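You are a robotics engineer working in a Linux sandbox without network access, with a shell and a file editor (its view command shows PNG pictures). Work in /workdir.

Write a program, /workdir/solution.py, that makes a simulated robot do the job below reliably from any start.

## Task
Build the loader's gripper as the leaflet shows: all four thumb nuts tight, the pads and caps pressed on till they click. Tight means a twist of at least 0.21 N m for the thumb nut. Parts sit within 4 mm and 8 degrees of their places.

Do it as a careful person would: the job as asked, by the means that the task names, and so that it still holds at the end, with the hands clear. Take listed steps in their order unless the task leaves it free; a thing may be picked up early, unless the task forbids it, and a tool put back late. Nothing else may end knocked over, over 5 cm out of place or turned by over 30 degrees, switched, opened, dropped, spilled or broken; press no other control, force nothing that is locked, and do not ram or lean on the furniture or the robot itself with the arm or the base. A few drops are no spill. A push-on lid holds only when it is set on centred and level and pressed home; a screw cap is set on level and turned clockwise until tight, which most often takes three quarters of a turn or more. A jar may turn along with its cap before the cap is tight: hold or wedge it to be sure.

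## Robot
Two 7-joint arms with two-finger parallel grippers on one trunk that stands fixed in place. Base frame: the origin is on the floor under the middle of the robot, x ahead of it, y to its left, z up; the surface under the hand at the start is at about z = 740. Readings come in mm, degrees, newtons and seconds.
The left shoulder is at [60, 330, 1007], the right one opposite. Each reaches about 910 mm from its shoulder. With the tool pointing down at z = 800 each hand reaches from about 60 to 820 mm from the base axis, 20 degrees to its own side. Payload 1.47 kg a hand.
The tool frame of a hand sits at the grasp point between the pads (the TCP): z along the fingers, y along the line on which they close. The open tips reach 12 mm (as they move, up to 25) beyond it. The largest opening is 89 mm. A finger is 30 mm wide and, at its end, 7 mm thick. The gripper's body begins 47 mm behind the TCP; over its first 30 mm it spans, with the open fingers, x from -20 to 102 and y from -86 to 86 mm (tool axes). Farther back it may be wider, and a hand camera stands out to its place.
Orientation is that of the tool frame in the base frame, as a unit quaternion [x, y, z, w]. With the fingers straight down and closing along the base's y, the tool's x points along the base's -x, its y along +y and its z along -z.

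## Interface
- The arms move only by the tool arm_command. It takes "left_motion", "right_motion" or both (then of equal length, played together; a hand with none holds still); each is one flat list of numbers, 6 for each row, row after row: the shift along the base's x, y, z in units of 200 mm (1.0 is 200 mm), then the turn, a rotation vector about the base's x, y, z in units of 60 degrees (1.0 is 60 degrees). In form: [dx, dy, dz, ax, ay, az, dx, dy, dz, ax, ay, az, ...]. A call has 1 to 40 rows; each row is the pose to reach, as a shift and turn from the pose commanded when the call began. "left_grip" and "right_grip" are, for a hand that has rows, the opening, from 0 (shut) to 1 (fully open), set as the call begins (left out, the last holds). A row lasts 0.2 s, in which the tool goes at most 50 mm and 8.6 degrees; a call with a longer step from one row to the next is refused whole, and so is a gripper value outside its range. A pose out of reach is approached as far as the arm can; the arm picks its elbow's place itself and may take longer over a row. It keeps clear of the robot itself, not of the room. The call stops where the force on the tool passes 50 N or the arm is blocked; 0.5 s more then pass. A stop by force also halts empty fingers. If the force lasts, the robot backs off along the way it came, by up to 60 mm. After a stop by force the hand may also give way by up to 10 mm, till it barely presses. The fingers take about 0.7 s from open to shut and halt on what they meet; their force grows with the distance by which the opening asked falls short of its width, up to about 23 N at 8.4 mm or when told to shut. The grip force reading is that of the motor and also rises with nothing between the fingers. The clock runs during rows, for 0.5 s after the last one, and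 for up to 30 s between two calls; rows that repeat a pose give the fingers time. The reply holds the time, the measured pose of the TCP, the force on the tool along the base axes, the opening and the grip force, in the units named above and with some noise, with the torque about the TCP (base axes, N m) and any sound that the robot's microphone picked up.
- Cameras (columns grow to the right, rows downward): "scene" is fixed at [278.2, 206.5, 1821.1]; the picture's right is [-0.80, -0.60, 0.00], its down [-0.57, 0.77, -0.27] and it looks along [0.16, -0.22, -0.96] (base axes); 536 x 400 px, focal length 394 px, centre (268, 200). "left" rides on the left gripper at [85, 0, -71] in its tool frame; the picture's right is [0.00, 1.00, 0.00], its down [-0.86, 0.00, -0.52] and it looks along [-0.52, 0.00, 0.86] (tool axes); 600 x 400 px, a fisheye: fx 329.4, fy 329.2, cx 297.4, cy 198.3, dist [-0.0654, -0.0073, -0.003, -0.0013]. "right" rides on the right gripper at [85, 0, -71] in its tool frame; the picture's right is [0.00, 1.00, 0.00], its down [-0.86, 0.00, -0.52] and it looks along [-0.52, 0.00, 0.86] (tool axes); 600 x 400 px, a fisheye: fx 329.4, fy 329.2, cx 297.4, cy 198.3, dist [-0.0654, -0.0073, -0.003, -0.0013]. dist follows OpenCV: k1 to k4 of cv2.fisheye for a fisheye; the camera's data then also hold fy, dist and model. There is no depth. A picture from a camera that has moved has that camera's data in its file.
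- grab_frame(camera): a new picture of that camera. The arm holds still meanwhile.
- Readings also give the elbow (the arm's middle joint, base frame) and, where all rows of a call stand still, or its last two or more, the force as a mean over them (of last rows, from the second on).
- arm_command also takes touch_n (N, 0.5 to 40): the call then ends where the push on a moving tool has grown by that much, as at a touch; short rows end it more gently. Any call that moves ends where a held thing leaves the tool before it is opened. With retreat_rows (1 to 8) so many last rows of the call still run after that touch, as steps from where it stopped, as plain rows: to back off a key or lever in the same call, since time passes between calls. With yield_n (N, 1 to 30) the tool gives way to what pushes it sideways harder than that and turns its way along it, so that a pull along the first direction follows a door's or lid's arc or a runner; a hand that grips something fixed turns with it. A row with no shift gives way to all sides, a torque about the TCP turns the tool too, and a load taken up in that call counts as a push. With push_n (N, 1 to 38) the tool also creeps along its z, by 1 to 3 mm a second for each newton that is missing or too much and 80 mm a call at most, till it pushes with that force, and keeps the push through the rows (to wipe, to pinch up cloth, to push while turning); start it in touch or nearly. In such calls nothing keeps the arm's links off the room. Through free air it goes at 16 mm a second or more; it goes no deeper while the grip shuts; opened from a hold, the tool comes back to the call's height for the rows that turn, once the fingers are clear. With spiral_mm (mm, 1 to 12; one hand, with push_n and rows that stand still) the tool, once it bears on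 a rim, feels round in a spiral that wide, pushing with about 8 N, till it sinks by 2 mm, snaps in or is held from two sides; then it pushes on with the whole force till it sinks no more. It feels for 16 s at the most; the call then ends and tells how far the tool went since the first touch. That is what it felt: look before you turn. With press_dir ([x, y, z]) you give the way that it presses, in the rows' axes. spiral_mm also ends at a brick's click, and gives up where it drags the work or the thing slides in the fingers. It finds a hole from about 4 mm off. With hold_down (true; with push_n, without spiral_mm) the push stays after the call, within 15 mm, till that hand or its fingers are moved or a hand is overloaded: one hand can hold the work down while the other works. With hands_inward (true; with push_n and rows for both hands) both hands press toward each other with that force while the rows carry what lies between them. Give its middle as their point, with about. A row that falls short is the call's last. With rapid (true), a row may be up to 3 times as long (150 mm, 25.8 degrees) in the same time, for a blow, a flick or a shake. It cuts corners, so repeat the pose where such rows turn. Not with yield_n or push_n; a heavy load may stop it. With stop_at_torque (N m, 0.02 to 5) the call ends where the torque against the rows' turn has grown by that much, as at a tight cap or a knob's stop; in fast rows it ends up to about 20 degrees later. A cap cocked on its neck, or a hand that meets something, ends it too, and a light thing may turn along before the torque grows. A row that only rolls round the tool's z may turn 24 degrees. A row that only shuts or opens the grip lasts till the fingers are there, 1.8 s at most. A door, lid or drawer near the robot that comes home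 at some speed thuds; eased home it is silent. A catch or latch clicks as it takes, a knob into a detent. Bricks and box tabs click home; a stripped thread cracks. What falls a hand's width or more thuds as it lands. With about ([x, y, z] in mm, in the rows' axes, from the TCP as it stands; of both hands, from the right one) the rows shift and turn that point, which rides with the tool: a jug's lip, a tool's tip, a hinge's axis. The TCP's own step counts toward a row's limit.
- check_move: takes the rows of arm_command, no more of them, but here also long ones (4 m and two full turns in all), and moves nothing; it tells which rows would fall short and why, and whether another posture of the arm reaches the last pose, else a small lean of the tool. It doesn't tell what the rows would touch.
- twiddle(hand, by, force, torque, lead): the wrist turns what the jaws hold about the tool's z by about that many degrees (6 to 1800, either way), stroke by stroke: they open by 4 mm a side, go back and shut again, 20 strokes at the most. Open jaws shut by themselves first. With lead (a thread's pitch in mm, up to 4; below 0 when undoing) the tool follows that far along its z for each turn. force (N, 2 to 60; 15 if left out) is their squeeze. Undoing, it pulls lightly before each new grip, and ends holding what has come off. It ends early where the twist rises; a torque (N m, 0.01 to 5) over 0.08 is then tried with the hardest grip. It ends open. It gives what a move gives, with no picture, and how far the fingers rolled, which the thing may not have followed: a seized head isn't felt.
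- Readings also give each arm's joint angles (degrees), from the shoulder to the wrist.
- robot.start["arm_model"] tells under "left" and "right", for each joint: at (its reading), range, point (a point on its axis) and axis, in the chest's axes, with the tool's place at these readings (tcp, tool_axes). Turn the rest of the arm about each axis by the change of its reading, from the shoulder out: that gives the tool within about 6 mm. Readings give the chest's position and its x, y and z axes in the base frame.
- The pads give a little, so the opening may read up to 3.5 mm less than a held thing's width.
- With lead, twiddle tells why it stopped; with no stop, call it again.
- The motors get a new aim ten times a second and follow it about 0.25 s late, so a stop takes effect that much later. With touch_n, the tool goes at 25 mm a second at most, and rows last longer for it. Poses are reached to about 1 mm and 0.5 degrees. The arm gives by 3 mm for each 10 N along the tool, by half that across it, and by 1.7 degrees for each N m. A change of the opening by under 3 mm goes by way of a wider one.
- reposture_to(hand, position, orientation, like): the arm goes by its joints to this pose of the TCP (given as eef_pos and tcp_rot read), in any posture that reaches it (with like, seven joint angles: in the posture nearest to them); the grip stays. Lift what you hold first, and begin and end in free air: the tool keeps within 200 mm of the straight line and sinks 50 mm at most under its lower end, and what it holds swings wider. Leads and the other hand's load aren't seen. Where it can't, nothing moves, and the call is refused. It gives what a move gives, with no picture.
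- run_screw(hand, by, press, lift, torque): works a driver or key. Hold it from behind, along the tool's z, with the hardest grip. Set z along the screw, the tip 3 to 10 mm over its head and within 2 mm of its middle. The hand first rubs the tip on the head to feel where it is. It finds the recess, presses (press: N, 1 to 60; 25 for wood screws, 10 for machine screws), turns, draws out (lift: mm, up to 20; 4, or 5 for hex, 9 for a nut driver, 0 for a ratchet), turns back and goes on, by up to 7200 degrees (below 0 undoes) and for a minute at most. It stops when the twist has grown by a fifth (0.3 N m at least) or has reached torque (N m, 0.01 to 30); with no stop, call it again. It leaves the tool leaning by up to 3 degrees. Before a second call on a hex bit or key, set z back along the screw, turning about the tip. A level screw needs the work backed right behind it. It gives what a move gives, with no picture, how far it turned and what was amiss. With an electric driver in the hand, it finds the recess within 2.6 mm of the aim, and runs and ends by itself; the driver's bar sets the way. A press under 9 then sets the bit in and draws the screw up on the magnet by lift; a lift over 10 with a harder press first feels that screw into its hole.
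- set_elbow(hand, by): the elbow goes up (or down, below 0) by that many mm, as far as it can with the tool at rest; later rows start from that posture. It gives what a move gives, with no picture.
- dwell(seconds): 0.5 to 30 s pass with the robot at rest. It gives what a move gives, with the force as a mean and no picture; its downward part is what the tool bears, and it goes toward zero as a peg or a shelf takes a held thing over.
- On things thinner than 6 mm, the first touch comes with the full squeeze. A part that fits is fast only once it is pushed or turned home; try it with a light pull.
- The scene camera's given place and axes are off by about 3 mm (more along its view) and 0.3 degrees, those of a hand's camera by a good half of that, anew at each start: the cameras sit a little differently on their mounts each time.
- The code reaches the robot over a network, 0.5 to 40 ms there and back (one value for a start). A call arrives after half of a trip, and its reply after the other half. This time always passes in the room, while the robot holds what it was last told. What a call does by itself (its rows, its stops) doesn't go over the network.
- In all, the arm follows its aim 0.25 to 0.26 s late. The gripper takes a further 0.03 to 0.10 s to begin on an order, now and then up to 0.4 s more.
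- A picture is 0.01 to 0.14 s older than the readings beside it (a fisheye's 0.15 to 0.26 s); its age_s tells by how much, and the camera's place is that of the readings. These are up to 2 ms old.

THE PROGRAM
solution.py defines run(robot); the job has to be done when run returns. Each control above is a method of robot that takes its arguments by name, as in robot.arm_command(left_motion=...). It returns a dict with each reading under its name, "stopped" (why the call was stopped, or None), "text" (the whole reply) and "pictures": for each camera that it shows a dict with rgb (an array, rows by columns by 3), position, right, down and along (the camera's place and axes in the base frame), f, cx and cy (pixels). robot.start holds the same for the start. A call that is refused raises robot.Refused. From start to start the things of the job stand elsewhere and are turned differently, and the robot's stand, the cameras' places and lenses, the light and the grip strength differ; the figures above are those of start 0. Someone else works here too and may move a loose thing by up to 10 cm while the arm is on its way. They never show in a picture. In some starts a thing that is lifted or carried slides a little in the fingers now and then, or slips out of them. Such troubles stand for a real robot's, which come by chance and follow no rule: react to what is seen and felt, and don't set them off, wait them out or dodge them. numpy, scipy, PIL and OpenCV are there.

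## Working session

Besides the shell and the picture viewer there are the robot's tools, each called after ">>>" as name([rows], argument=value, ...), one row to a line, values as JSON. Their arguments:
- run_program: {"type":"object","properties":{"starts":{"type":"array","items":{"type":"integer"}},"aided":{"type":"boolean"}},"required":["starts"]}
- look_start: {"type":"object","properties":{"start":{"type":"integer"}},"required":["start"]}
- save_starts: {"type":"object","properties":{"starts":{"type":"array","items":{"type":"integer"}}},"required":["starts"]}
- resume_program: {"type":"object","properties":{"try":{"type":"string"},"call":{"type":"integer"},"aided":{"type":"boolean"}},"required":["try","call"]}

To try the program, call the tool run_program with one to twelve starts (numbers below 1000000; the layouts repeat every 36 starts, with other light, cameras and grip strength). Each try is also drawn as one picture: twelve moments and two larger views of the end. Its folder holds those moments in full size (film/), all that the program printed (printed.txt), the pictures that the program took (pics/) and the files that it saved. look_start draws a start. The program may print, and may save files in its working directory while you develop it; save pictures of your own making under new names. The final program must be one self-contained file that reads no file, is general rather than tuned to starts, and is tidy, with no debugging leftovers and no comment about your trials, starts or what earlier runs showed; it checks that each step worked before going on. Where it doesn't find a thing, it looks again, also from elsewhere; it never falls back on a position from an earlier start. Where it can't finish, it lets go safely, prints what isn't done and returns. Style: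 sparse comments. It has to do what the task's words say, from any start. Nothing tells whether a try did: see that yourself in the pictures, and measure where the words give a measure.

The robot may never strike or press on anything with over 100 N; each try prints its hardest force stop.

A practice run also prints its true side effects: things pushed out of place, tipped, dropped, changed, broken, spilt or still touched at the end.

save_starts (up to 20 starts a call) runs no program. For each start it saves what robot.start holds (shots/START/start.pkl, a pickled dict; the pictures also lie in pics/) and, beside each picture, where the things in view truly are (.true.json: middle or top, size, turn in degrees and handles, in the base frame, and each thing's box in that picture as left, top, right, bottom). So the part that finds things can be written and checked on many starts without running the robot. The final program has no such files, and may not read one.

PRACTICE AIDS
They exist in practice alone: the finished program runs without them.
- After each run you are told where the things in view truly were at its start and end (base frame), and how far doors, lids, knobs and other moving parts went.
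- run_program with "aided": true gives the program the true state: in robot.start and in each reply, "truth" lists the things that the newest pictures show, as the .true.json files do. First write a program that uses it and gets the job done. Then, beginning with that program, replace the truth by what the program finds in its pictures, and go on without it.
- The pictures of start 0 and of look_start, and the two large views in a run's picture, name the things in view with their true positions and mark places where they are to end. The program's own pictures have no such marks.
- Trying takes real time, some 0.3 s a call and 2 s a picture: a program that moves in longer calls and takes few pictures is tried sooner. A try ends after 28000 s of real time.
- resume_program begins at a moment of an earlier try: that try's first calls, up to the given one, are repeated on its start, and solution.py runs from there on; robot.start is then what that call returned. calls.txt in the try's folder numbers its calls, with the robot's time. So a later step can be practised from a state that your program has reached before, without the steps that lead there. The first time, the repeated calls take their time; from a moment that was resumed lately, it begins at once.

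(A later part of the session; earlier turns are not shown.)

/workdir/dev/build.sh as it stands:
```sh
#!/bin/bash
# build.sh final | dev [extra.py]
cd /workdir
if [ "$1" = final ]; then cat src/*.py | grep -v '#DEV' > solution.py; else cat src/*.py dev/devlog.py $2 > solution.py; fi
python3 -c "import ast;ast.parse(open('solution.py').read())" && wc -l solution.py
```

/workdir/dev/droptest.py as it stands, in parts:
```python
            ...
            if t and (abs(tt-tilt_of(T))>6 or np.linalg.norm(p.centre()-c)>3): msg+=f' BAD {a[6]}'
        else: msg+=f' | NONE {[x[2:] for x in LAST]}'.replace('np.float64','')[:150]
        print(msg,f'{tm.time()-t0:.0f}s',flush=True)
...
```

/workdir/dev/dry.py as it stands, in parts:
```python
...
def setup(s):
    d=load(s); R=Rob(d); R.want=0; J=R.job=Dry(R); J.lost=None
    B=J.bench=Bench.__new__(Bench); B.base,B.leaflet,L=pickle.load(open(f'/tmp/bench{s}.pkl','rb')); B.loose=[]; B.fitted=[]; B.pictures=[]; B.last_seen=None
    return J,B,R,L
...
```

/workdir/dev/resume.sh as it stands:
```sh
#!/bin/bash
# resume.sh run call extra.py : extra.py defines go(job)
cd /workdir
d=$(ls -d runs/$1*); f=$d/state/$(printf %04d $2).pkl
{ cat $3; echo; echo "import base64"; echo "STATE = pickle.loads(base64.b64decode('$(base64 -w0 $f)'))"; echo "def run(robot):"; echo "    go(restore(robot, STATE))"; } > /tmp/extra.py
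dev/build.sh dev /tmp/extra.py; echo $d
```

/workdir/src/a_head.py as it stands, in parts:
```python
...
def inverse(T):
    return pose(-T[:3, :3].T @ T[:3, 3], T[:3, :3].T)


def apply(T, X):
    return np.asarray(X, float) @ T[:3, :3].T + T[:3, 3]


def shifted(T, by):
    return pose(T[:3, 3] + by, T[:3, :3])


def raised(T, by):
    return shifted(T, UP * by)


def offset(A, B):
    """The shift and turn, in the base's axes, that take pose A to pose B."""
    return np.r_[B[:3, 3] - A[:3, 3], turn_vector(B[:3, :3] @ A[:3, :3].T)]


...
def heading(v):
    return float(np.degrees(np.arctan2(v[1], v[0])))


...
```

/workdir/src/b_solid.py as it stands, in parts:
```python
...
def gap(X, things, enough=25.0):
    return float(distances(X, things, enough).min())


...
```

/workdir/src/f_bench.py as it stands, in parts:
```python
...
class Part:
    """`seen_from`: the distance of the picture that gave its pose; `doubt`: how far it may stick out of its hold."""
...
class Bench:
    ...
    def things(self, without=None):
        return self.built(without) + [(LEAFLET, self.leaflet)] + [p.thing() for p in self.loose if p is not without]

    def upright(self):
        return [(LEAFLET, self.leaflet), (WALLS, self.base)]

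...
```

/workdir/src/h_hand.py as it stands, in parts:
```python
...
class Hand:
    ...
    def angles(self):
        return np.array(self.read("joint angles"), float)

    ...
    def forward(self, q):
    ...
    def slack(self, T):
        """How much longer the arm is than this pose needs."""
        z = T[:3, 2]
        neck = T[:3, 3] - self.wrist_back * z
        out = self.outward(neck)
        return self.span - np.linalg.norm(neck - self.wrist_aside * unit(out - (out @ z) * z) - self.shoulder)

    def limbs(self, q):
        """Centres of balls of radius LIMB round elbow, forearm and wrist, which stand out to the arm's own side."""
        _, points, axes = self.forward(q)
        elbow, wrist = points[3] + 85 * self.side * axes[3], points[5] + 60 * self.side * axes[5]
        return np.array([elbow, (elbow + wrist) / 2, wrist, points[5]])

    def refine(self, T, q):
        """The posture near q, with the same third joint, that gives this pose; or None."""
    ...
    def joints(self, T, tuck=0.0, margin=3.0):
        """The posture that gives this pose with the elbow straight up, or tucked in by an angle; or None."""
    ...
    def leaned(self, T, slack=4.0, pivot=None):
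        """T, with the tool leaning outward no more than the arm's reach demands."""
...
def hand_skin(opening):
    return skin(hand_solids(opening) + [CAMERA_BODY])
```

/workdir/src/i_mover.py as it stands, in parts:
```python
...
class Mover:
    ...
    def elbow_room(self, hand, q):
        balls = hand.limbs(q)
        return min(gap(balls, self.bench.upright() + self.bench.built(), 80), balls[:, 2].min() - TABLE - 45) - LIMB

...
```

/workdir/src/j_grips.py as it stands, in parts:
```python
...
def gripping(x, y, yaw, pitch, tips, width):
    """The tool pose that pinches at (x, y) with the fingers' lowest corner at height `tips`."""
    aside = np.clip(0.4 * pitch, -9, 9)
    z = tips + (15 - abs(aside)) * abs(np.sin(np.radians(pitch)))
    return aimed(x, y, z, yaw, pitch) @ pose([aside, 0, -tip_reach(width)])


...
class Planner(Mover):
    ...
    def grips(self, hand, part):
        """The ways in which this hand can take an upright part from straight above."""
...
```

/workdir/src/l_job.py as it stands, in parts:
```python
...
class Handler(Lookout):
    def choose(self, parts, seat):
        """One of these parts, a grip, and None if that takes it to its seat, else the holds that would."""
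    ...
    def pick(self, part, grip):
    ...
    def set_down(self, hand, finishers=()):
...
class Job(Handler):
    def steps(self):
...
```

>>> run_program(starts=[8,14,2])

```text
start 8: the program ran to its end; ended at 1865 s after 544 calls; force stops 0; side effects: none; picture: runs/016_start8/film.png
truly, at the start (base frame, mm): air cylinder middle [456.0, 390.0, 761.0], turned -68.0 degrees; slide rail middle [278.0, 81.0, 745.0], turned -98.0 degrees; flanged bush middle [358.0, 12.0, 751.0], turned -70.0 degrees; finger lever middle [258.0, 226.0, 755.0], turned -82.0 degrees; toggle link middle [604.0, 254.0, 746.0], turned -63.0 degrees; spacer sleeve middle [598.0, 27.0, 749.0], turned 173.0 degrees; flanged bush middle [359.0, 85.0, 751.0], turned 106.0 degrees; finger lever middle [280.0, -63.0, 755.0], turned -96.0 degrees; toggle link middle [355.0, -145.0, 746.0], turned 55.0 degrees; spacer sleeve middle [228.0, -93.0, 749.0], turned -168.0 degrees; cover plate middle [427.0, -254.0, 745.0], turned 90.0 degrees; jaw pad middle [591.0, -335.0, 751.0], turned -98.0 degrees; port cap middle [374.0, 157.0, 753.0], turned 19.0 degrees; jaw pad middle [475.0, -323.0, 751.0], turned 153.0 degrees; port cap middle [333.0, 148.0, 753.0], turned 171.0 degrees; thumb nut middle [274.0, -228.0, 758.0], turned 85.0 degrees
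truly, at the end (base frame, mm): air cylinder middle [476.0, 189.0, 793.0], turned -90.0 degrees; slide rail middle [476.0, 1.0, 777.0], turned -90.0 degrees; finger lever middle [445.0, 16.0, 797.0], turned -84.0 degrees; toggle link middle [502.0, 125.0, 800.0], turned -55.0 degrees; spacer sleeve middle [439.0, 75.0, 803.0], turned -36.0 degrees; finger lever middle [507.0, 15.0, 797.0], turned -94.0 degrees; toggle link middle [449.0, 125.0, 800.0], turned 54.0 degrees; spacer sleeve middle [511.0, 75.0, 803.0], turned -32.0 degrees; cover plate middle [476.0, 89.0, 817.0], turned -90.0 degrees; jaw pad middle [500.0, -75.0, 805.0], turned -45.0 degrees; port cap middle [476.0, 188.0, 817.0], turned -56.0 degrees; jaw pad middle [454.0, -75.0, 805.0], turned 173.0 degrees; port cap middle [475.0, 232.0, 817.0], turned -129.0 degrees; thumb nut middle [511.0, 75.0, 840.0], turned -12.0 degrees; thumb nut middle [435.0, 210.0, 802.0], turned -38.0 degrees; thumb nut middle [515.0, 210.0, 802.0], turned 91.0 degrees
The gripper is built.

start 14: the program ran to its end; ended at 1603 s after 500 calls; force stops 0; side effects: lg nut1 is still touched; picture: runs/016_start14/film.png
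truly, at the start (base frame, mm): air cylinder middle [661.0, 392.0, 761.0], turned -109.0 degrees; slide rail middle [445.0, -122.0, 745.0], turned 5.0 degrees; flanged bush middle [468.0, 34.0, 751.0], turned 32.0 degrees; finger lever middle [645.0, 226.0, 755.0], turned 175.0 degrees; toggle link middle [508.0, -342.0, 746.0], turned -110.0 degrees; spacer sleeve middle [780.0, -218.0, 749.0], turned -94.0 degrees; flanged bush middle [796.0, 211.0, 751.0], turned 148.0 degrees; finger lever middle [485.0, -149.0, 755.0], turned -90.0 degrees; toggle link middle [616.0, -432.0, 746.0], turned -177.0 degrees; spacer sleeve middle [599.0, -491.0, 749.0], turned -23.0 degrees; cover plate middle [801.0, -31.0, 745.0], turned -177.0 degrees; jaw pad middle [469.0, -448.0, 751.0], turned 38.0 degrees; port cap middle [568.0, -92.0, 753.0], turned -123.0 degrees; jaw pad middle [765.0, -287.0, 751.0], turned 85.0 degrees; port cap middle [555.0, 389.0, 753.0], turned -18.0 degrees; thumb nut middle [684.0, -333.0, 758.0], turned 85.0 degrees
truly, at the end (base frame, mm): air cylinder middle [676.0, 89.0, 793.0], turned -90.0 degrees; slide rail middle [676.0, -99.0, 777.0], turned 90.0 degrees; flanged bush middle [711.0, -25.0, 783.0], turned -163.0 degrees; finger lever middle [644.0, -85.0, 797.0], turned -85.0 degrees; toggle link middle [650.0, 25.0, 800.0], turned 53.0 degrees; spacer sleeve middle [639.0, -25.0, 803.0], turned 177.0 degrees; flanged bush middle [639.0, -25.0, 783.0], turned 178.0 degrees; finger lever middle [707.0, -84.0, 797.0], turned -95.0 degrees; toggle link middle [701.0, 24.0, 800.0], turned 125.0 degrees; spacer sleeve middle [711.0, -25.0, 803.0], turned 21.0 degrees; cover plate middle [676.0, -11.0, 817.0], turned -90.0 degrees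; port cap middle [568.0, -92.0, 753.0], turned -123.0 degrees; jaw pad middle [765.0, -287.0, 751.0], turned 85.0 degrees; port cap middle [555.0, 389.0, 753.0], turned -18.0 degrees; thumb nut middle [635.0, 110.0, 802.0], turned -43.0 degrees; thumb nut middle [848.0, -278.0, 780.0], turned 100.0 degrees
Stopped: the thumb nut can't be fitted: reposture_to was refused: it found no way there; nothing moved.
Not fitted: thumb nut, port cap, port cap, jaw pad, jaw pad
The right hand stays where it is: reposture_to was refused: it found no way there; nothing moved.

start 2: the program ran to its end; ended at 1751 s after 522 calls; force stops 0; side effects: none; picture: runs/016_start2/film.png
truly, at the start (base frame, mm): air cylinder middle [529.0, 396.0, 761.0], turned 100.0 degrees; slide rail middle [530.0, -177.0, 745.0], turned 5.0 degrees; flanged bush middle [728.0, 176.0, 751.0], turned 162.0 degrees; finger lever middle [404.0, 124.0, 755.0], turned -88.0 degrees; toggle link middle [760.0, -70.0, 746.0], turned -177.0 degrees; spacer sleeve middle [618.0, -467.0, 749.0], turned -159.0 degrees; flanged bush middle [676.0, 342.0, 751.0], turned 124.0 degrees; finger lever middle [468.0, -191.0, 755.0], turned -102.0 degrees; toggle link middle [550.0, -306.0, 746.0], turned -103.0 degrees; spacer sleeve middle [438.0, -354.0, 749.0], turned -85.0 degrees; cover plate middle [715.0, -395.0, 745.0], turned 59.0 degrees; jaw pad middle [519.0, 21.0, 751.0], turned 57.0 degrees; port cap middle [494.0, 250.0, 753.0], turned -142.0 degrees; jaw pad middle [449.0, -437.0, 751.0], turned 51.0 degrees; port cap middle [773.0, 51.0, 753.0], turned 164.0 degrees; thumb nut middle [395.0, -146.0, 758.0], turned 167.0 degrees
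truly, at the end (base frame, mm): air cylinder middle [625.0, 89.0, 793.0], turned -90.0 degrees; slide rail middle [626.0, -99.0, 777.0], turned 90.0 degrees; flanged bush middle [589.0, -25.0, 783.0], turned 70.0 degrees; finger lever middle [594.0, -85.0, 797.0], turned -86.0 degrees; toggle link middle [600.0, 25.0, 800.0], turned -125.0 degrees; spacer sleeve middle [662.0, -25.0, 803.0], turned -130.0 degrees; finger lever middle [656.0, -85.0, 797.0], turned -94.0 degrees; toggle link middle [651.0, 25.0, 800.0], turned 124.0 degrees; spacer sleeve middle [589.0, -25.0, 803.0], turned -55.0 degrees; cover plate middle [625.0, -11.0, 817.0], turned -90.0 degrees; jaw pad middle [601.0, -175.0, 805.0], turned -29.0 degrees; port cap middle [625.0, 88.0, 817.0], turned 23.0 degrees; jaw pad middle [649.0, -175.0, 805.0], turned 137.0 degrees; port cap middle [625.0, 132.0, 817.0], turned 75.0 degrees; thumb nut middle [665.0, 110.0, 802.0], turned 168.0 degrees; thumb nut middle [585.0, 110.0, 802.0], turned -164.0 degrees
The gripper is built.
```

```bash
cd /workdir; cat /tmp/d0.txt /tmp/d1.txt | grep -v 'The gripper is built' | cut -c1-600; for s in 8 14 2; do echo "--- $s"; grep -E '^(TROUBLE|hunt|suspect|shove|END|straighten|clearing|SET|gone|calibrated)' runs/016_start$s/log.txt | cut -c1-160 | uniq -c | head -40; done
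```

```text
8 [472.  73.] 261s calls 371 rows 744 ['thumb nut:r0deg [ 523. -413.]->[ 492. -167.]', 'finger lever:l8deg [248. 284.]->[282. 374.]', 'thumb nut:r8deg [ 273. -228.]->[ 282. -207.]', 'thumb nut:r15deg [ 464. -423.]->[ 372. -367.]']
14 [677. -27.] 192s calls 372 rows 799 ['flanged bush:l15deg [800. 210.]->[728. 333.]', 'spacer sleeve:r8deg [ 779. -220.]->[517. -27.]', 'shove cover plate [804. -35.]->[ 794. -120.] 32deg', 'cover plate:r22deg [ 794. -120.]->[487.  13.]']
19 [626.  23.] 221s calls 359 rows 736 ['swing slide rail', 'toggle link cost 14', 'shove cover plate [ 891. -291.]->[ 860. -282.] 36deg', 'cover plate:r30deg [ 860. -282.]->[ 677. -297.]', 'jaw pad:l0deg [715.  41.]->[466.  22.]']
1 [573. -27.] 192s calls 340 rows 676 ['jaw pad:r0deg [ 483. -173.]->[ 413. -107.]']
Stopped: the port cap can't be fitted: no port cap is to be found.
Not fitted: port cap, jaw pad, jaw pad
9 [628.  23.] 156s calls 339 rows 719 ["missing ['port cap']", 'air cylinder:l8deg [785. 189.]->[739. 442.]', 'thumb nut:r0deg [ 642. -418.]->[498. -17.]', 'toggle link:l15deg [751.  50.]->[468.  23.]', 'spacer sleeve:r15deg [ 535. -491.]->[ 527. -417.]', 'thumb nut:r8deg [ 759. -128.]->[ 707. -257.]', 'TROUBLE no port cap is to be found']
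10 [574. -26.] 131s calls 325 rows 653 ['swing spacer sleeve']
11 [573. -27.] 166s calls 356 rows 697 ['toggle link:r8deg [ 495. -222.]->[ 413. -188.]', 'spacer sleeve:r15deg [ 804. -335.]->[ 713. -387.]', 'swing jaw pad']
18 [675. -26.] 190s calls 409 rows 833 ['thumb nut:r0deg [ 746. -475.]->[ 544. -105.]', 'flanged bush:l0deg [766. 219.]->[545. -25.]', 'flanged bush cost 10', 'flanged bush:l37deg [825.  30.]->[698. 254.]', 'toggle link:r15deg [ 784. -171.]->[ 514. -104.]', 'cover plate:r8deg [ 803. -365.]->[ 751. -387.]', 'thumb nut:r22deg [803. -14.]->[ 514. -104.]']
2 [622. -27.] 163s calls 368 rows 736 ['swing thumb nut', 'toggle link:r8deg [757. -73.]->[462. -67.]', 'thumb nut:r15deg [ 820. -257.]->[ 702. -307.]', 'port cap:l15deg [763.  49.]->[432. -27.]']
3 [526.  26.] 372s calls 341 rows 693 ['air cylinder cost 10', 'air cylinder:l12deg [642. 436.]->[615. 324.]']
4 [522. -76.] 531s calls 362 rows 783 ['slide rail cost 10', 'slide rail:l12deg [529. 206.]->[363. 364.]', 'air cylinder cost 10', 'air cylinder:l9deg [719. 289.]->[561. 254.]', 'finger lever cost 10', 'ELBOW -6', 'ELBOW -14', 'ELBOW -15', 'ELBOW -20', 'ELBOW -17', 'ELBOW -13', 'finger lever:l12deg [307. 238.]->[603. 335.]']
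6 [625.  24.] 191s calls 379 rows 781 ['thumb nut:r0deg [ 669. -451.]->[465.  64.]', 'cover plate:r15deg [ 818. -407.]->[ 706. -376.]', 'port cap:l8deg [768. 148.]->[705. 304.]', 'jaw pad:r22deg [775. -35.]->[465.  24.]']
7 [574. -23.] 141s calls 332 rows 643 []
12 [524. -76.] 153s calls 336 rows 652 ['toggle link:r5deg [ 439. -227.]->[364. -76.]']
Stopped: the spacer sleeve can't be fitted: no spacer sleeve is to be found.
Not fitted: spacer sleeve, cover plate, thumb nut, thumb nut, port cap, port cap, jaw pad, jaw pad
13 [525. -77.] 76s calls 196 rows 406 ["missing ['port cap', 'spacer sleeve']", 'TROUBLE no spacer sleeve is to be found']
15 [574. -27.] 149s calls 324 rows 645 []
16 [526.  25.] 143s calls 326 rows 640 []
17 [527. -75.] 137s calls 322 rows 658 []
5 [623. -76.] 157s calls 356 rows 713 ['spacer sleeve:r30deg [ 852. -422.]->[ 703. -355.]', 'cover plate:r5deg [ 801. -264.]->[ 433. -276.]']
--- 8
      1 calibrated [3.28, 1.82, 0.08, 0.71, 1.92, 1.62, -0.19, 0.15, -0.05, 0.27, 1.32, 0.41, -0.11, 0.06, -0.04] 0.49
      1 clearing [496.03, -164.91, 740.0] 0.0 tool 0.12
      1 SET 0.16
      1 clearing [285.08, 375.31, 740.0] 0.0 tool 8.14
      1 SET -0.4
      1 clearing [286.08, -205.19, 740.0] 0.0 tool 7.89
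      1 SET -0.01
      1 clearing [376.3, -365.07, 740.0] 0.0 tool 14.91
      1 SET 0.23
      1 straighten -1.19
      1 END real 2841.16 cpu 426.97
--- 14
      1 calibrated [-1.66, 2.1, 0.12, 0.18, -1.54, 2.98, 0.04, 0.17, -0.02, 0.61, -1.79, -0.84, -0.12, 0.08, -0.06] 0.45
      1 clearing [515.29, 135.18, 740.0] 0.0 tool 0.27
      1 SET 0.1
      1 clearing [725.44, 335.02, 740.0] 0.0 tool 14.83
      1 SET -0.51
      1 clearing [694.94, -344.96, 740.0] 0.0 tool 7.87
      1 SET -0.03
      1 shove 96.67 80.0 72 30 90 742.5 14 24.11
      1 hunt cover plate []
      1 shove 87.87 80.0 48 45 90 742.5 14 22.29
      1 hunt cover plate []
      1 shove 80.55 60.0 48 45 180 742.5 14 29.05
      1 hunt cover plate []
      1 clearing [485.2, 15.2, 740.0] 0.0 tool 30.0
      1 SET 3.62
      1 hunt cover plate [array([485.20265368,  15.19883574, 745.        ])]
      1 clearing [664.96, -304.93, 740.0] 0.0 tool 21.96
      1 TROUBLE reposture_to was refused: it found no way there; nothing moved
      1 clearing [664.96, -304.93, 740.0] 0.0 tool 21.96
      1 TROUBLE reposture_to was refused: it found no way there; nothing moved
      1 clearing [664.96, -304.93, 740.0] 0.0 tool 21.96
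      1 TROUBLE reposture_to was refused: it found no way there; nothing moved
      1 clearing [664.96, -304.93, 740.0] 0.0 tool 21.96
      1 TROUBLE reposture_to was refused: it found no way there; nothing moved
      1 clearing [664.96, -304.93, 740.0] 0.0 tool 21.96
      1 TROUBLE reposture_to was refused: it found no way there; nothing moved
      1 clearing [664.96, -304.93, 740.0] 0.0 tool 21.96
      1 TROUBLE reposture_to was refused: it found no way there; nothing moved
      1 clearing [664.96, -304.93, 740.0] 0.0 tool 21.96
      1 TROUBLE reposture_to was refused: it found no way there; nothing moved
      1 clearing [664.96, -304.93, 740.0] 0.0 tool 21.96
      1 TROUBLE reposture_to was refused: it found no way there; nothing moved
      1 clearing [664.96, -304.93, 740.0] 0.0 tool 21.96
      1 TROUBLE reposture_to was refused: it found no way there; nothing moved
      1 clearing [664.96, -304.93, 740.0] 0.0 tool 21.96
      1 TROUBLE reposture_to was refused: it found no way there; nothing moved
      1 clearing [664.96, -304.93, 740.0] 0.0 tool 21.96
      1 TROUBLE reposture_to was refused: it found no way there; nothing moved
      1 clearing [664.96, -304.93, 740.0] 0.0 tool 21.96
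      1 TROUBLE reposture_to was refused: it found no way there; nothing moved
--- 2
      1 calibrated [2.83, 1.81, 0.09, 0.21, -1.18, 3.13, 0.06, 0.04, 0.06, 1.53, -0.09, 0.98, -0.19, 0.04, 0.02] 0.47
      1 clearing [465.19, -65.2, 740.0] 0.0 tool 7.95
      1 SET 0.08
      1 clearing [705.56, -304.83, 740.0] 0.0 tool 22.07
      1 SET -0.07
      1 clearing [435.13, -25.25, 740.0] 0.0 tool 21.81
      1 SET -0.72
      1 END real 2555.02 cpu 333.2
```

View /workdir/runs/016_start14/film.png

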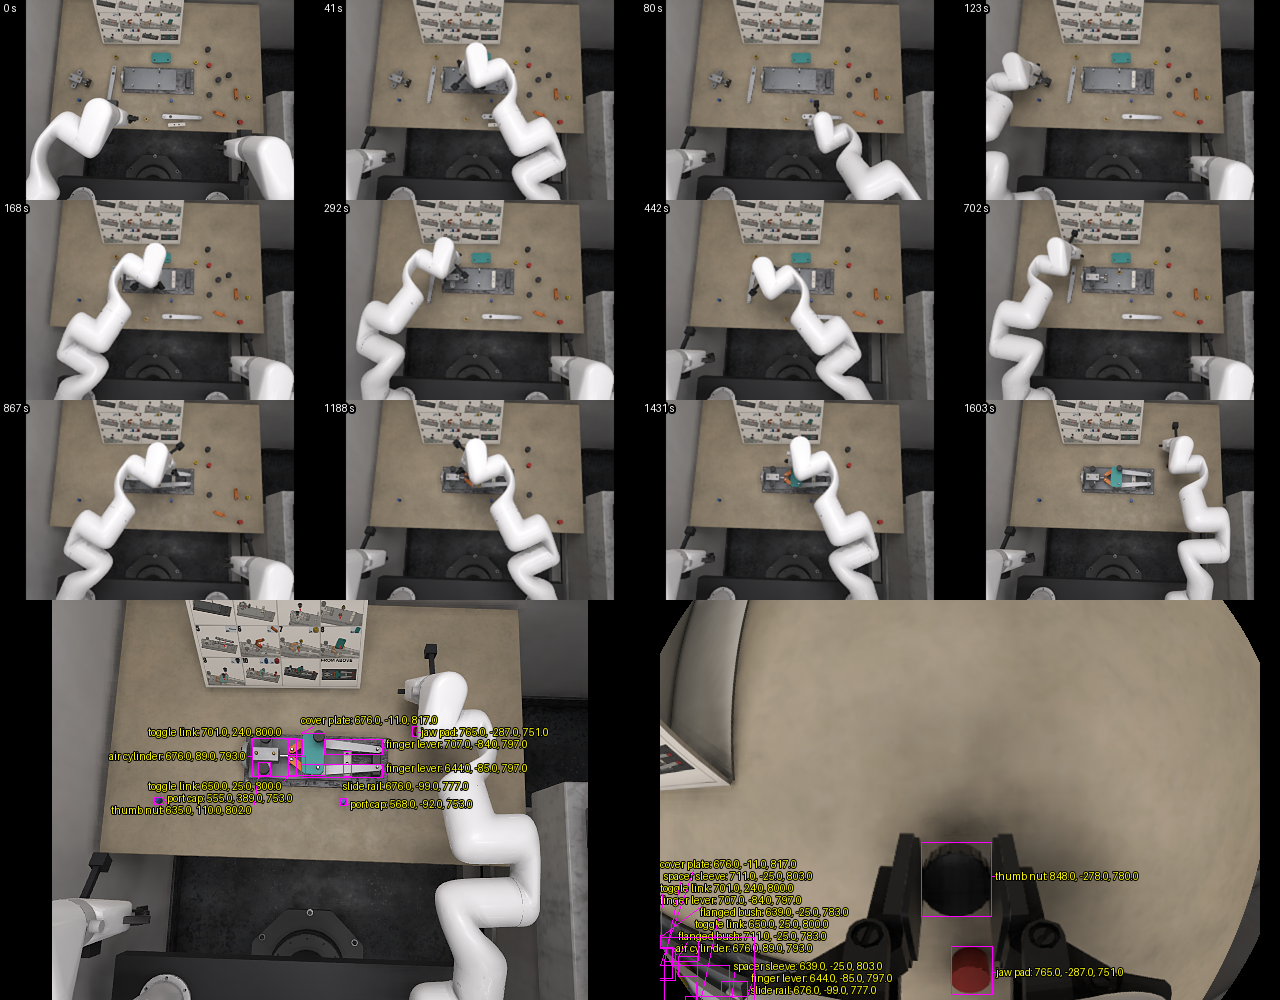

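```bash
cd /workdir; n=$(grep -n 'TROUBLE' runs/016_start14/log.txt | head -1 | cut -d: -f1); sed -n "$((n-20)),$((n+6))p" runs/016_start14/log.txt | cut -c1-220; grep -h '^seated' runs/016_*/log.txt | awk '{print}' | cut -c8-120 | sort | awk 'NR%1==0' | head -60
```

```text
  #461 t=1530.9 r repo {} -> [636.1, 18.9, 904.9] F [0.6, 0.0, -0.5] M [-0.01, -0.03, -0.02] w 88.7 j3/7 [0.0, -108.8]  
  #462 look right [636.69, 19.69, 904.64]
lever [-0.22, 36.31] -4.77 0.87
lever [0.03, -35.88] 5.03 0.85
seated thumb nut [0.12, 0.44, 0.13] [-0.44, 36.12] -75.0 0.85 386
== 462 thumb nut real 2159.32 cpu 316.01
choose thumb nut [848.73, -277.49, 740.0] right False 5.86 44 tilt 22.0
  #463 t=1546.1 r arm_ {'right_grip': 0.49, 'right_motion': ([0.0, 0.0, 0.0, 0.0, 0.0, 0.0], 1)} -> [636.2, 19.0, 905.0] F [-0.6, -0.1, 0.2] M [0.01, 0.0, 0.0] w 44.0 j3/7 [0.1, -108.9]  
  #464 t=1549.4 r repo {} -> [847.2, -277.9, 891.3] F [0.1, -0.5, 0.2] M [0.01, 0.01, 0.01] w 44.0 j3/7 [-0.2, 4.7]  
  #465 t=1550.4 r arm_ {'right_motion': ([0.1, 0.0, -40.0, -0.0, 0.0, -0.0], 2)} -> [847.1, -277.4, 851.6] F [-0.3, 0.5, 0.5] M [0.02, -0.02, -0.03] w 44.0 j3/7 [-0.3, 4.8]  
  #466 look right [847.39, -277.18, 850.64]
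pre thumb nut [849.03, -277.84, 740.0] [0.31, -0.34, 0.0] 0.0
over thumb nut [28, -36]
  #467 t=1552.5 r arm_ {'right_motion': ([0.3, -0.3, -16.0, 0.0, 0.0, -0.0], 1)} -> [847.6, -277.2, 834.6] F [0.1, 0.1, -0.1] M [-0.02, 0.02, 0.01] w 44.0 j3/7 [-0.3, 4.8]  
  #468 t=1554.8 r arm_ {'touch_n': 4, 'right_motion': ([0.0, 0.0, -42.0, 0.0, 0.0, -0.0], 9)} -> [847.8, -278.5, 793.0] F [0.3, 0.1, 0.5] M [-0.02, 0.0, 0.03] w 44.0 j3/7 [-0.4, 4.9]  
  #469 t=1556.0 r arm_ {'right_grip': 0.0, 'right_motion': ([0.0, 0.0, 0.0, 0.0, 0.0, 0.0], 1)} -> [847.9, -278.4, 794.1] F [0.8, 0.3, 1.9] M [-0.03, -0.01, 0.01] w 27.5 j3/7 [-0.3, 4.9]  
  #470 look right [848.3, -277.82, 793.88]
hold [-19.39, 0.27, 50.27] [-18.89, 0.0, 50.03] [-0.24, 0.04, 0.22] 0.64
clearing [664.96, -304.93, 740.0] 0.0 tool 21.96
  #471 t=1562.7 r arm_ {'right_motion': ([0.0, 0.0, 22.9, 0.0, 0.0, 0.0], 2)} -> [846.8, -278.2, 816.1] F [1.2, -0.4, 0.6] M [0.0, 0.02, -0.01] w 27.5 j3/7 [-0.4, 4.8]  
TROUBLE reposture_to was refused: it found no way there; nothing moved
clearing [664.96, -304.93, 740.0] 0.0 tool 21.96
  #472 t=1565.8 r arm_ {'right_motion': ([0.0, 0.0, 0.0, 0.0, 0.0, 0.0], 1)} -> [846.9, -278.3, 816.1] F [-0.2, 0.4, -0.5] M [0.02, 0.01, -0.02] w 27.5 j3/7 [-0.4, 4.8]  
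TROUBLE reposture_to was refused: it found no way there; nothing moved
clearing [664.96, -304.93, 740.0] 0.0 tool 21.96
  #473 t=1568.4 r arm_ {'right_motion': ([0.0, 0.0, 0.0, 0.0, 0.0, 0.0], 1)} -> [846.9, -278.3, 816.1] F [-0.3, -0.4, -0.3] M [0.0, -0.02, 0.0] w 27.5 j3/7 [-0.3, 4.8]  
TROUBLE reposture_to was refused: it found no way there; nothing moved
air cylinder [-0.16, 0.39, -0.65] [-135.39, -0.16] 0.24 0.68 1726
air cylinder [0.11, 0.23, -1.23] [-135.23, 0.11] 0.5 0.72 1750
air cylinder [0.53, -0.54, -1.14] [-134.46, 0.53] 0.12 0.73 1748
cover plate [0.52, 1.07, -0.2] [-15.07, 0.53] 0.1 0.78 710
cover plate [0.62, -0.17, -0.25] [-13.83, 0.62] -0.17 0.9 723
cover plate [0.77, 0.79, -0.04] [-14.79, 0.77] -0.08 0.84 709
finger lever [-0.02, -0.01, -0.48] [-0.2, 36.4] -4.85 0.85 1095
finger lever [-0.02, -0.1, -0.28] [0.9, -36.11] 5.25 0.85 1113
finger lever [-0.02, -0.21, -0.43] [1.38, -36.06] 5.19 0.84 1156
finger lever [-0.04, 0.06, -0.76] [-0.7, 36.19] -4.54 0.85 1093
finger lever [0.01, 0.01, -0.61] [-0.15, -35.42] 5.42 0.85 1101
finger lever [0.03, -0.06, -0.38] [0.71, 36.91] -5.01 0.87 1099
flanged bush [-0.02, 0.68, 0.02] [-0.68, 35.98] -105.0 0.71 463
flanged bush [-0.74, -0.72, 0.12] [0.72, -36.74] 0.0 0.72 459
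flanged bush [0.12, -0.51, -0.81] [0.51, -35.89] 105.0 0.75 386
flanged bush [0.18, -0.76, 0.09] [0.76, -35.81] 120.0 0.73 459
flanged bush [0.33, -0.09, -0.78] [0.09, 36.33] 105.0 0.71 395
flanged bush [0.35, -0.16, -0.09] [0.16, 36.35] -75.0 0.76 460
jaw pad [0.68, -0.35, -0.76] [148.94, -20.01] 110.51 0.83 195
jaw pad [0.9, 0.39, 0.12] [149.91, -23.96] 3.84 0.81 223
jaw pad [0.91, 0.68, 0.44] [149.33, 24.09] 175.13 0.83 224
jaw pad [1.39, 0.4, -0.0] [149.71, 25.08] 144.96 0.77 223
port cap [-0.15, 0.11, 0.57] [-157.49, -0.4] 0.24 0.82 313
port cap [0.05, -0.06, 0.41] [-113.16, 0.36] 15.5 0.81 391
port cap [0.09, 0.04, 0.86] [-113.43, 0.02] -104.76 0.77 392
port cap [0.11, -0.07, 0.27] [-157.16, 0.03] 150.5 0.85 347
slide rail [0.39, 0.2, -0.31] [73.8, 0.39] -89.93 0.93 471
slide rail [0.49, -0.31, -0.57] [74.31, 0.49] -90.1 0.93 474
slide rail [0.74, 0.37, -0.27] [73.63, 0.74] -89.55 0.9 617
spacer sleeve [0.06, 0.96, 0.37] [-0.96, -35.94] -120.0 0.86 295
spacer sleeve [0.29, 0.79, 0.31] [-0.79, -35.71] -0.0 0.84 295
spacer sleeve [0.3, 1.01, 0.86] [-1.01, 36.31] -135.0 0.81 297
spacer sleeve [0.52, 0.55, 0.33] [-0.55, -35.48] 120.0 0.81 295
spacer sleeve [0.63, 0.13, 0.47] [-0.13, 36.63] 135.0 0.85 294
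spacer sleeve [0.89, 0.13, 1.02] [-0.13, 36.89] 120.0 0.85 294
thumb nut [-0.01, 0.32, -0.11] [-135.32, -40.01] -15.0 0.84 272
thumb nut [-0.05, 0.01, 0.37] [-135.01, 39.95] 120.0 0.8 259
thumb nut [-0.07, 0.37, 0.25] [-0.37, -36.07] 0.0 0.8 390
thumb nut [-0.12, -0.13, -0.07] [-134.87, 39.88] 0.0 0.83 275
thumb nut [-0.16, -0.3, 0.29] [-134.7, 39.84] -120.0 0.81 265
thumb nut [-0.21, -0.15, -0.19] [-134.85, -40.21] 120.0 0.88 272
thumb nut [0.08, 0.43, 0.3] [-0.43, 36.08] 0.0 0.69 387
thumb nut [0.12, 0.44, 0.13] [-0.44, 36.12] -75.0 0.85 386
thumb nut [0.25, 0.19, 0.49] [-0.19, -35.75] 15.0 0.81 388
thumb nut [0.28, 0.29, 0.21] [-0.29, 36.29] -30.0 0.81 387
thumb nut [0.31, 0.07, 0.15] [-135.07, -39.69] 15.0 0.84 271
toggle link [-0.13, -0.39, -0.36] [-49.34, 26.03] 35.29 0.87 448
toggle link [0.22, 0.19, -0.42] [-49.87, -25.33] 145.36 0.89 450
toggle link [0.29, 1.01, -0.12] [-50.98, 26.23] 34.73 0.89 486
toggle link [0.45, 0.59, -0.44] [-50.12, -25.2] -36.53 0.89 447
toggle link [0.62, 0.13, -0.45] [-49.89, 27.28] -144.93 0.89 447
toggle link [1.26, 0.89, -0.38] [-51.03, -24.11] 143.79 0.87 435
```

```bash
cd /workdir; cat > dev/x1.py <<'EOF'
def go(job):
    step = job.steps()[len(job.bench.fitted)]
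    parts = [p for p in job.bench.loose if p.kind == step.kind]
    part, grip, fin = job.choose(parts, step.seat())
    job.pick(part, grip)
    hand = grip.hand
    swing = Hand.swing
    def sw(h, q):
        T = h.forward(q)[0]
        print('ask', q.round(1), T[:3, 3].round(1), round(h.slack(T), 1), 'now', h.angles(), round(h.slack(h.aim), 1))
        try:
            swing(h, q)
        except Trouble as t:
            r = job.robot.check_move(right_motion=(offset(h.aim, T) / [200, 200, 200, 60, 60, 60]).tolist())
            print(r['text'][:500])
            for name, M in (('half', h.forward((q + h.angles()) / 2)[0]), ('in', shifted(T, [-8, 0, 0])), ('up', h.leaned(raised(T, 25)))):
                q2 = h.refine(M, q)
                try:
                    swing(h, q2 if name != 'half' else (q + h.angles()) / 2); print(name, 'ok')
                except Trouble as t: print(name, t)
            raise SystemExit
    Hand.swing = sw
    try: job.set_down(hand, fin)
    except SystemExit: pass
EOF
dev/resume.sh 016_start14 462 dev/x1.py; sed -n '460,464p' runs/016_start14/calls.txt
```

```text
2054 solution.py
runs/016_start14
460 1528.2 s grab_frame
461 1530.9 s reposture_to
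462 1531.5 s grab_frame
463 1546.1 s arm_command
464 1549.4 s reposture_to
```

>>> resume_program(try="016_start14", call=462)

```text
start 14: the program ran to its end; ended at 1553 s after 14 calls; force stops 0; side effects: lg nut1 is still touched; picture: runs/017_start14/film.png
truly, at the start (base frame, mm): air cylinder middle [661.0, 392.0, 761.0], turned -109.0 degrees; slide rail middle [445.0, -122.0, 745.0], turned 5.0 degrees; flanged bush middle [468.0, 34.0, 751.0], turned 32.0 degrees; finger lever middle [645.0, 226.0, 755.0], turned 175.0 degrees; toggle link middle [508.0, -342.0, 746.0], turned -110.0 degrees; spacer sleeve middle [780.0, -218.0, 749.0], turned -94.0 degrees; flanged bush middle [796.0, 211.0, 751.0], turned 148.0 degrees; finger lever middle [485.0, -149.0, 755.0], turned -90.0 degrees; toggle link middle [616.0, -432.0, 746.0], turned -177.0 degrees; spacer sleeve middle [599.0, -491.0, 749.0], turned -23.0 degrees; cover plate middle [801.0, -31.0, 745.0], turned -177.0 degrees; jaw pad middle [469.0, -448.0, 751.0], turned 38.0 degrees; port cap middle [568.0, -92.0, 753.0], turned -123.0 degrees; jaw pad middle [765.0, -287.0, 751.0], turned 85.0 degrees; port cap middle [555.0, 389.0, 753.0], turned -18.0 degrees; thumb nut middle [684.0, -333.0, 758.0], turned 85.0 degrees
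truly, at the end (base frame, mm): air cylinder middle [676.0, 89.0, 793.0], turned -90.0 degrees; slide rail middle [675.0, -99.0, 777.0], turned 90.0 degrees; flanged bush middle [711.0, -25.0, 783.0], turned -163.0 degrees; finger lever middle [643.0, -84.0, 797.0], turned -86.0 degrees; toggle link middle [650.0, 24.0, 800.0], turned 54.0 degrees; spacer sleeve middle [638.0, -25.0, 803.0], turned 176.0 degrees; flanged bush middle [639.0, -25.0, 783.0], turned 179.0 degrees; finger lever middle [707.0, -85.0, 797.0], turned -94.0 degrees; toggle link middle [701.0, 24.0, 800.0], turned 125.0 degrees; spacer sleeve middle [711.0, -25.0, 803.0], turned 22.0 degrees; cover plate middle [674.0, -11.0, 817.0], turned -90.0 degrees; jaw pad middle [469.0, -448.0, 751.0], turned 38.0 degrees; port cap middle [568.0, -92.0, 753.0], turned -123.0 degrees; jaw pad middle [765.0, -287.0, 751.0], turned 85.0 degrees; port cap middle [555.0, 389.0, 753.0], turned -18.0 degrees; thumb nut middle [635.0, 110.0, 802.0], turned -38.0 degrees
ask [   4.7   62.6   -1.3   53.3   -0.8   42.  -111.3] [ 848.1 -278.6  815.1] 22.5 now [ 4.7 62.6 -1.3 53.2 -0.8 42.1  4.7] 22.1
every row is in reach
half ok
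in ok
up ok
```

```bash
cd /workdir/dev; export OMP_NUM_THREADS=1 OPENBLAS_NUM_THREADS=1; cat > t.py <<'EOF'
from dry import *
for s,kind in ((4,'slide rail'),(4,'air cylinder'),(4,'finger lever'),(3,'air cylinder')):
    J,B,R,L=setup(s); B.loose=[Part(*x) for x in L]; h=J.hands[0]
    print(s,'leaflet',(inverse(B.base)@B.leaflet)[:2,3].round())
    for p in [p for p in B.loose if p.kind==kind]:
        print(kind,p.T[:2,3].round(),round(heading(p.T[:,0])),len(J.grips(h,p)))
        x,y,_=p.kit.grips[0]
        for yaw in (0,180):
            T=p.T@gripping(x,y,yaw,0,p.kit.tips,p.kit.width); P=apply(T,hand_skin(round(p.kit.width+16)))
            o=[]
            for tuck in (0,25,50):
                q=h.joints(T,tuck,8); o.append(None if q is None else (round(J.elbow_room(h,q)),h.limbs(q)[:,1].round().tolist(),round(q[6])))
            print('   ',round(h.slack(T)),round(gap(P,B.things(p),20),1),round(gap(P,B.upright(),50)),o)
EOF
timeout 500 python3 t.py 2>&1 | sed 's/np.float64//g' | cut -c1-400
```

```text
4 leaflet [-80. 246.]
slide rail [529. 206.] 61 0
    240 -0.4 50 [(36, [372.0, 328.0, 284.0, 226.0], -104), (21, [419.0, 357.0, 295.0, 241.0], -91), (-40, [480.0, 391.0, 302.0, 258.0], -76)]
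    240 -0.4 50 [(36, [372.0, 328.0, 284.0, 226.0], 76), (21, [419.0, 357.0, 295.0, 241.0], 89), (-40, [480.0, 391.0, 302.0, 258.0], 104)]
slide rail [543. 215.] 61 0
    228 -0.5 50 [(36, [375.0, 333.0, 291.0, 233.0], -106), (16, [424.0, 364.0, 303.0, 249.0], -93), (-46, [486.0, 398.0, 311.0, 266.0], -77)]
    228 -0.5 50 [(36, [375.0, 333.0, 291.0, 233.0], 74), (16, [424.0, 364.0, 303.0, 249.0], 87), (-46, [486.0, 398.0, 311.0, 266.0], 103)]
4 leaflet [-80. 246.]
air cylinder [702. 279.] 77 0
    79 -5.8 50 [(36, [399.0, 376.0, 353.0, 293.0], -99), (-11, [451.0, 409.0, 367.0, 310.0], -87), (-48, [488.0, 433.0, 377.0, 323.0], -76)]
    79 -5.8 50 [(36, [399.0, 376.0, 353.0, 293.0], 81), (-11, [451.0, 409.0, 367.0, 310.0], 93), (-48, [488.0, 433.0, 377.0, 323.0], 104)]
air cylinder [719. 289.] 78 0
    63 -5.7 50 [(36, [403.0, 382.0, 362.0, 302.0], -100), (-11, [451.0, 413.0, 376.0, 318.0], -88), (-42, [482.0, 434.0, 385.0, 331.0], -77)]
    63 -5.7 50 [(36, [403.0, 382.0, 362.0, 302.0], 80), (-11, [451.0, 413.0, 376.0, 318.0], 92), (-42, [482.0, 434.0, 385.0, 331.0], 103)]
4 leaflet [-80. 246.]
finger lever [307. 238.] -70 0
    431 -2.8 50 [(36, [396.0, 340.0, 284.0, 231.0], 137), (36, [381.0, 330.0, 280.0, 224.0], 131), (36, [360.0, 316.0, 273.0, 215.0], 124)]
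    431 -2.8 50 [(36, [396.0, 340.0, 284.0, 230.0], -43), (36, [381.0, 330.0, 280.0, 224.0], -49), (36, [360.0, 316.0, 273.0, 215.0], -56)]
finger lever [ 370. -165.] -92 0
    103 3.8 50 [(36, [165.0, 25.0, -114.0, -144.0], 149), (36, [195.0, 38.0, -120.0, -137.0], 162), None]
    103 3.8 50 [(36, [165.0, 25.0, -114.0, -144.0], -31), (36, [195.0, 38.0, -120.0, -137.0], -18), (36, [220.0, 45.0, -130.0, -134.0], -6)]
finger lever [320. 245.] -70 0
    422 -2.8 50 [(36, [395.0, 342.0, 289.0, 235.0], 134), (36, [384.0, 335.0, 286.0, 230.0], 130), (36, [367.0, 324.0, 280.0, 222.0], 124)]
    422 -2.8 50 [(36, [395.0, 342.0, 289.0, 235.0], -46), (36, [384.0, 335.0, 286.0, 230.0], -50), (36, [367.0, 324.0, 280.0, 222.0], -56)]
3 leaflet [ 72. 226.]
air cylinder [642. 436.] 19 0
    123 -2.4 50 [None, (32, [509.0, 506.0, 503.0, 443.0], -158), (-18, [559.0, 538.0, 517.0, 460.0], -145)]
    123 -2.4 50 [(36, [454.0, 469.0, 484.0, 425.0], 8), (32, [509.0, 506.0, 503.0, 443.0], 22), (-18, [559.0, 538.0, 517.0, 460.0], 35)]
air cylinder [646. 448.] 19 0
    117 -2.4 50 [None, (27, [513.0, 513.0, 514.0, 454.0], -159), (-21, [561.0, 545.0, 528.0, 470.0], -146)]
    117 -2.4 50 [(36, [458.0, 477.0, 495.0, 436.0], 8), (27, [513.0, 513.0, 514.0, 454.0], 21), (-21, [561.0, 545.0, 528.0, 470.0], 34)]
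```

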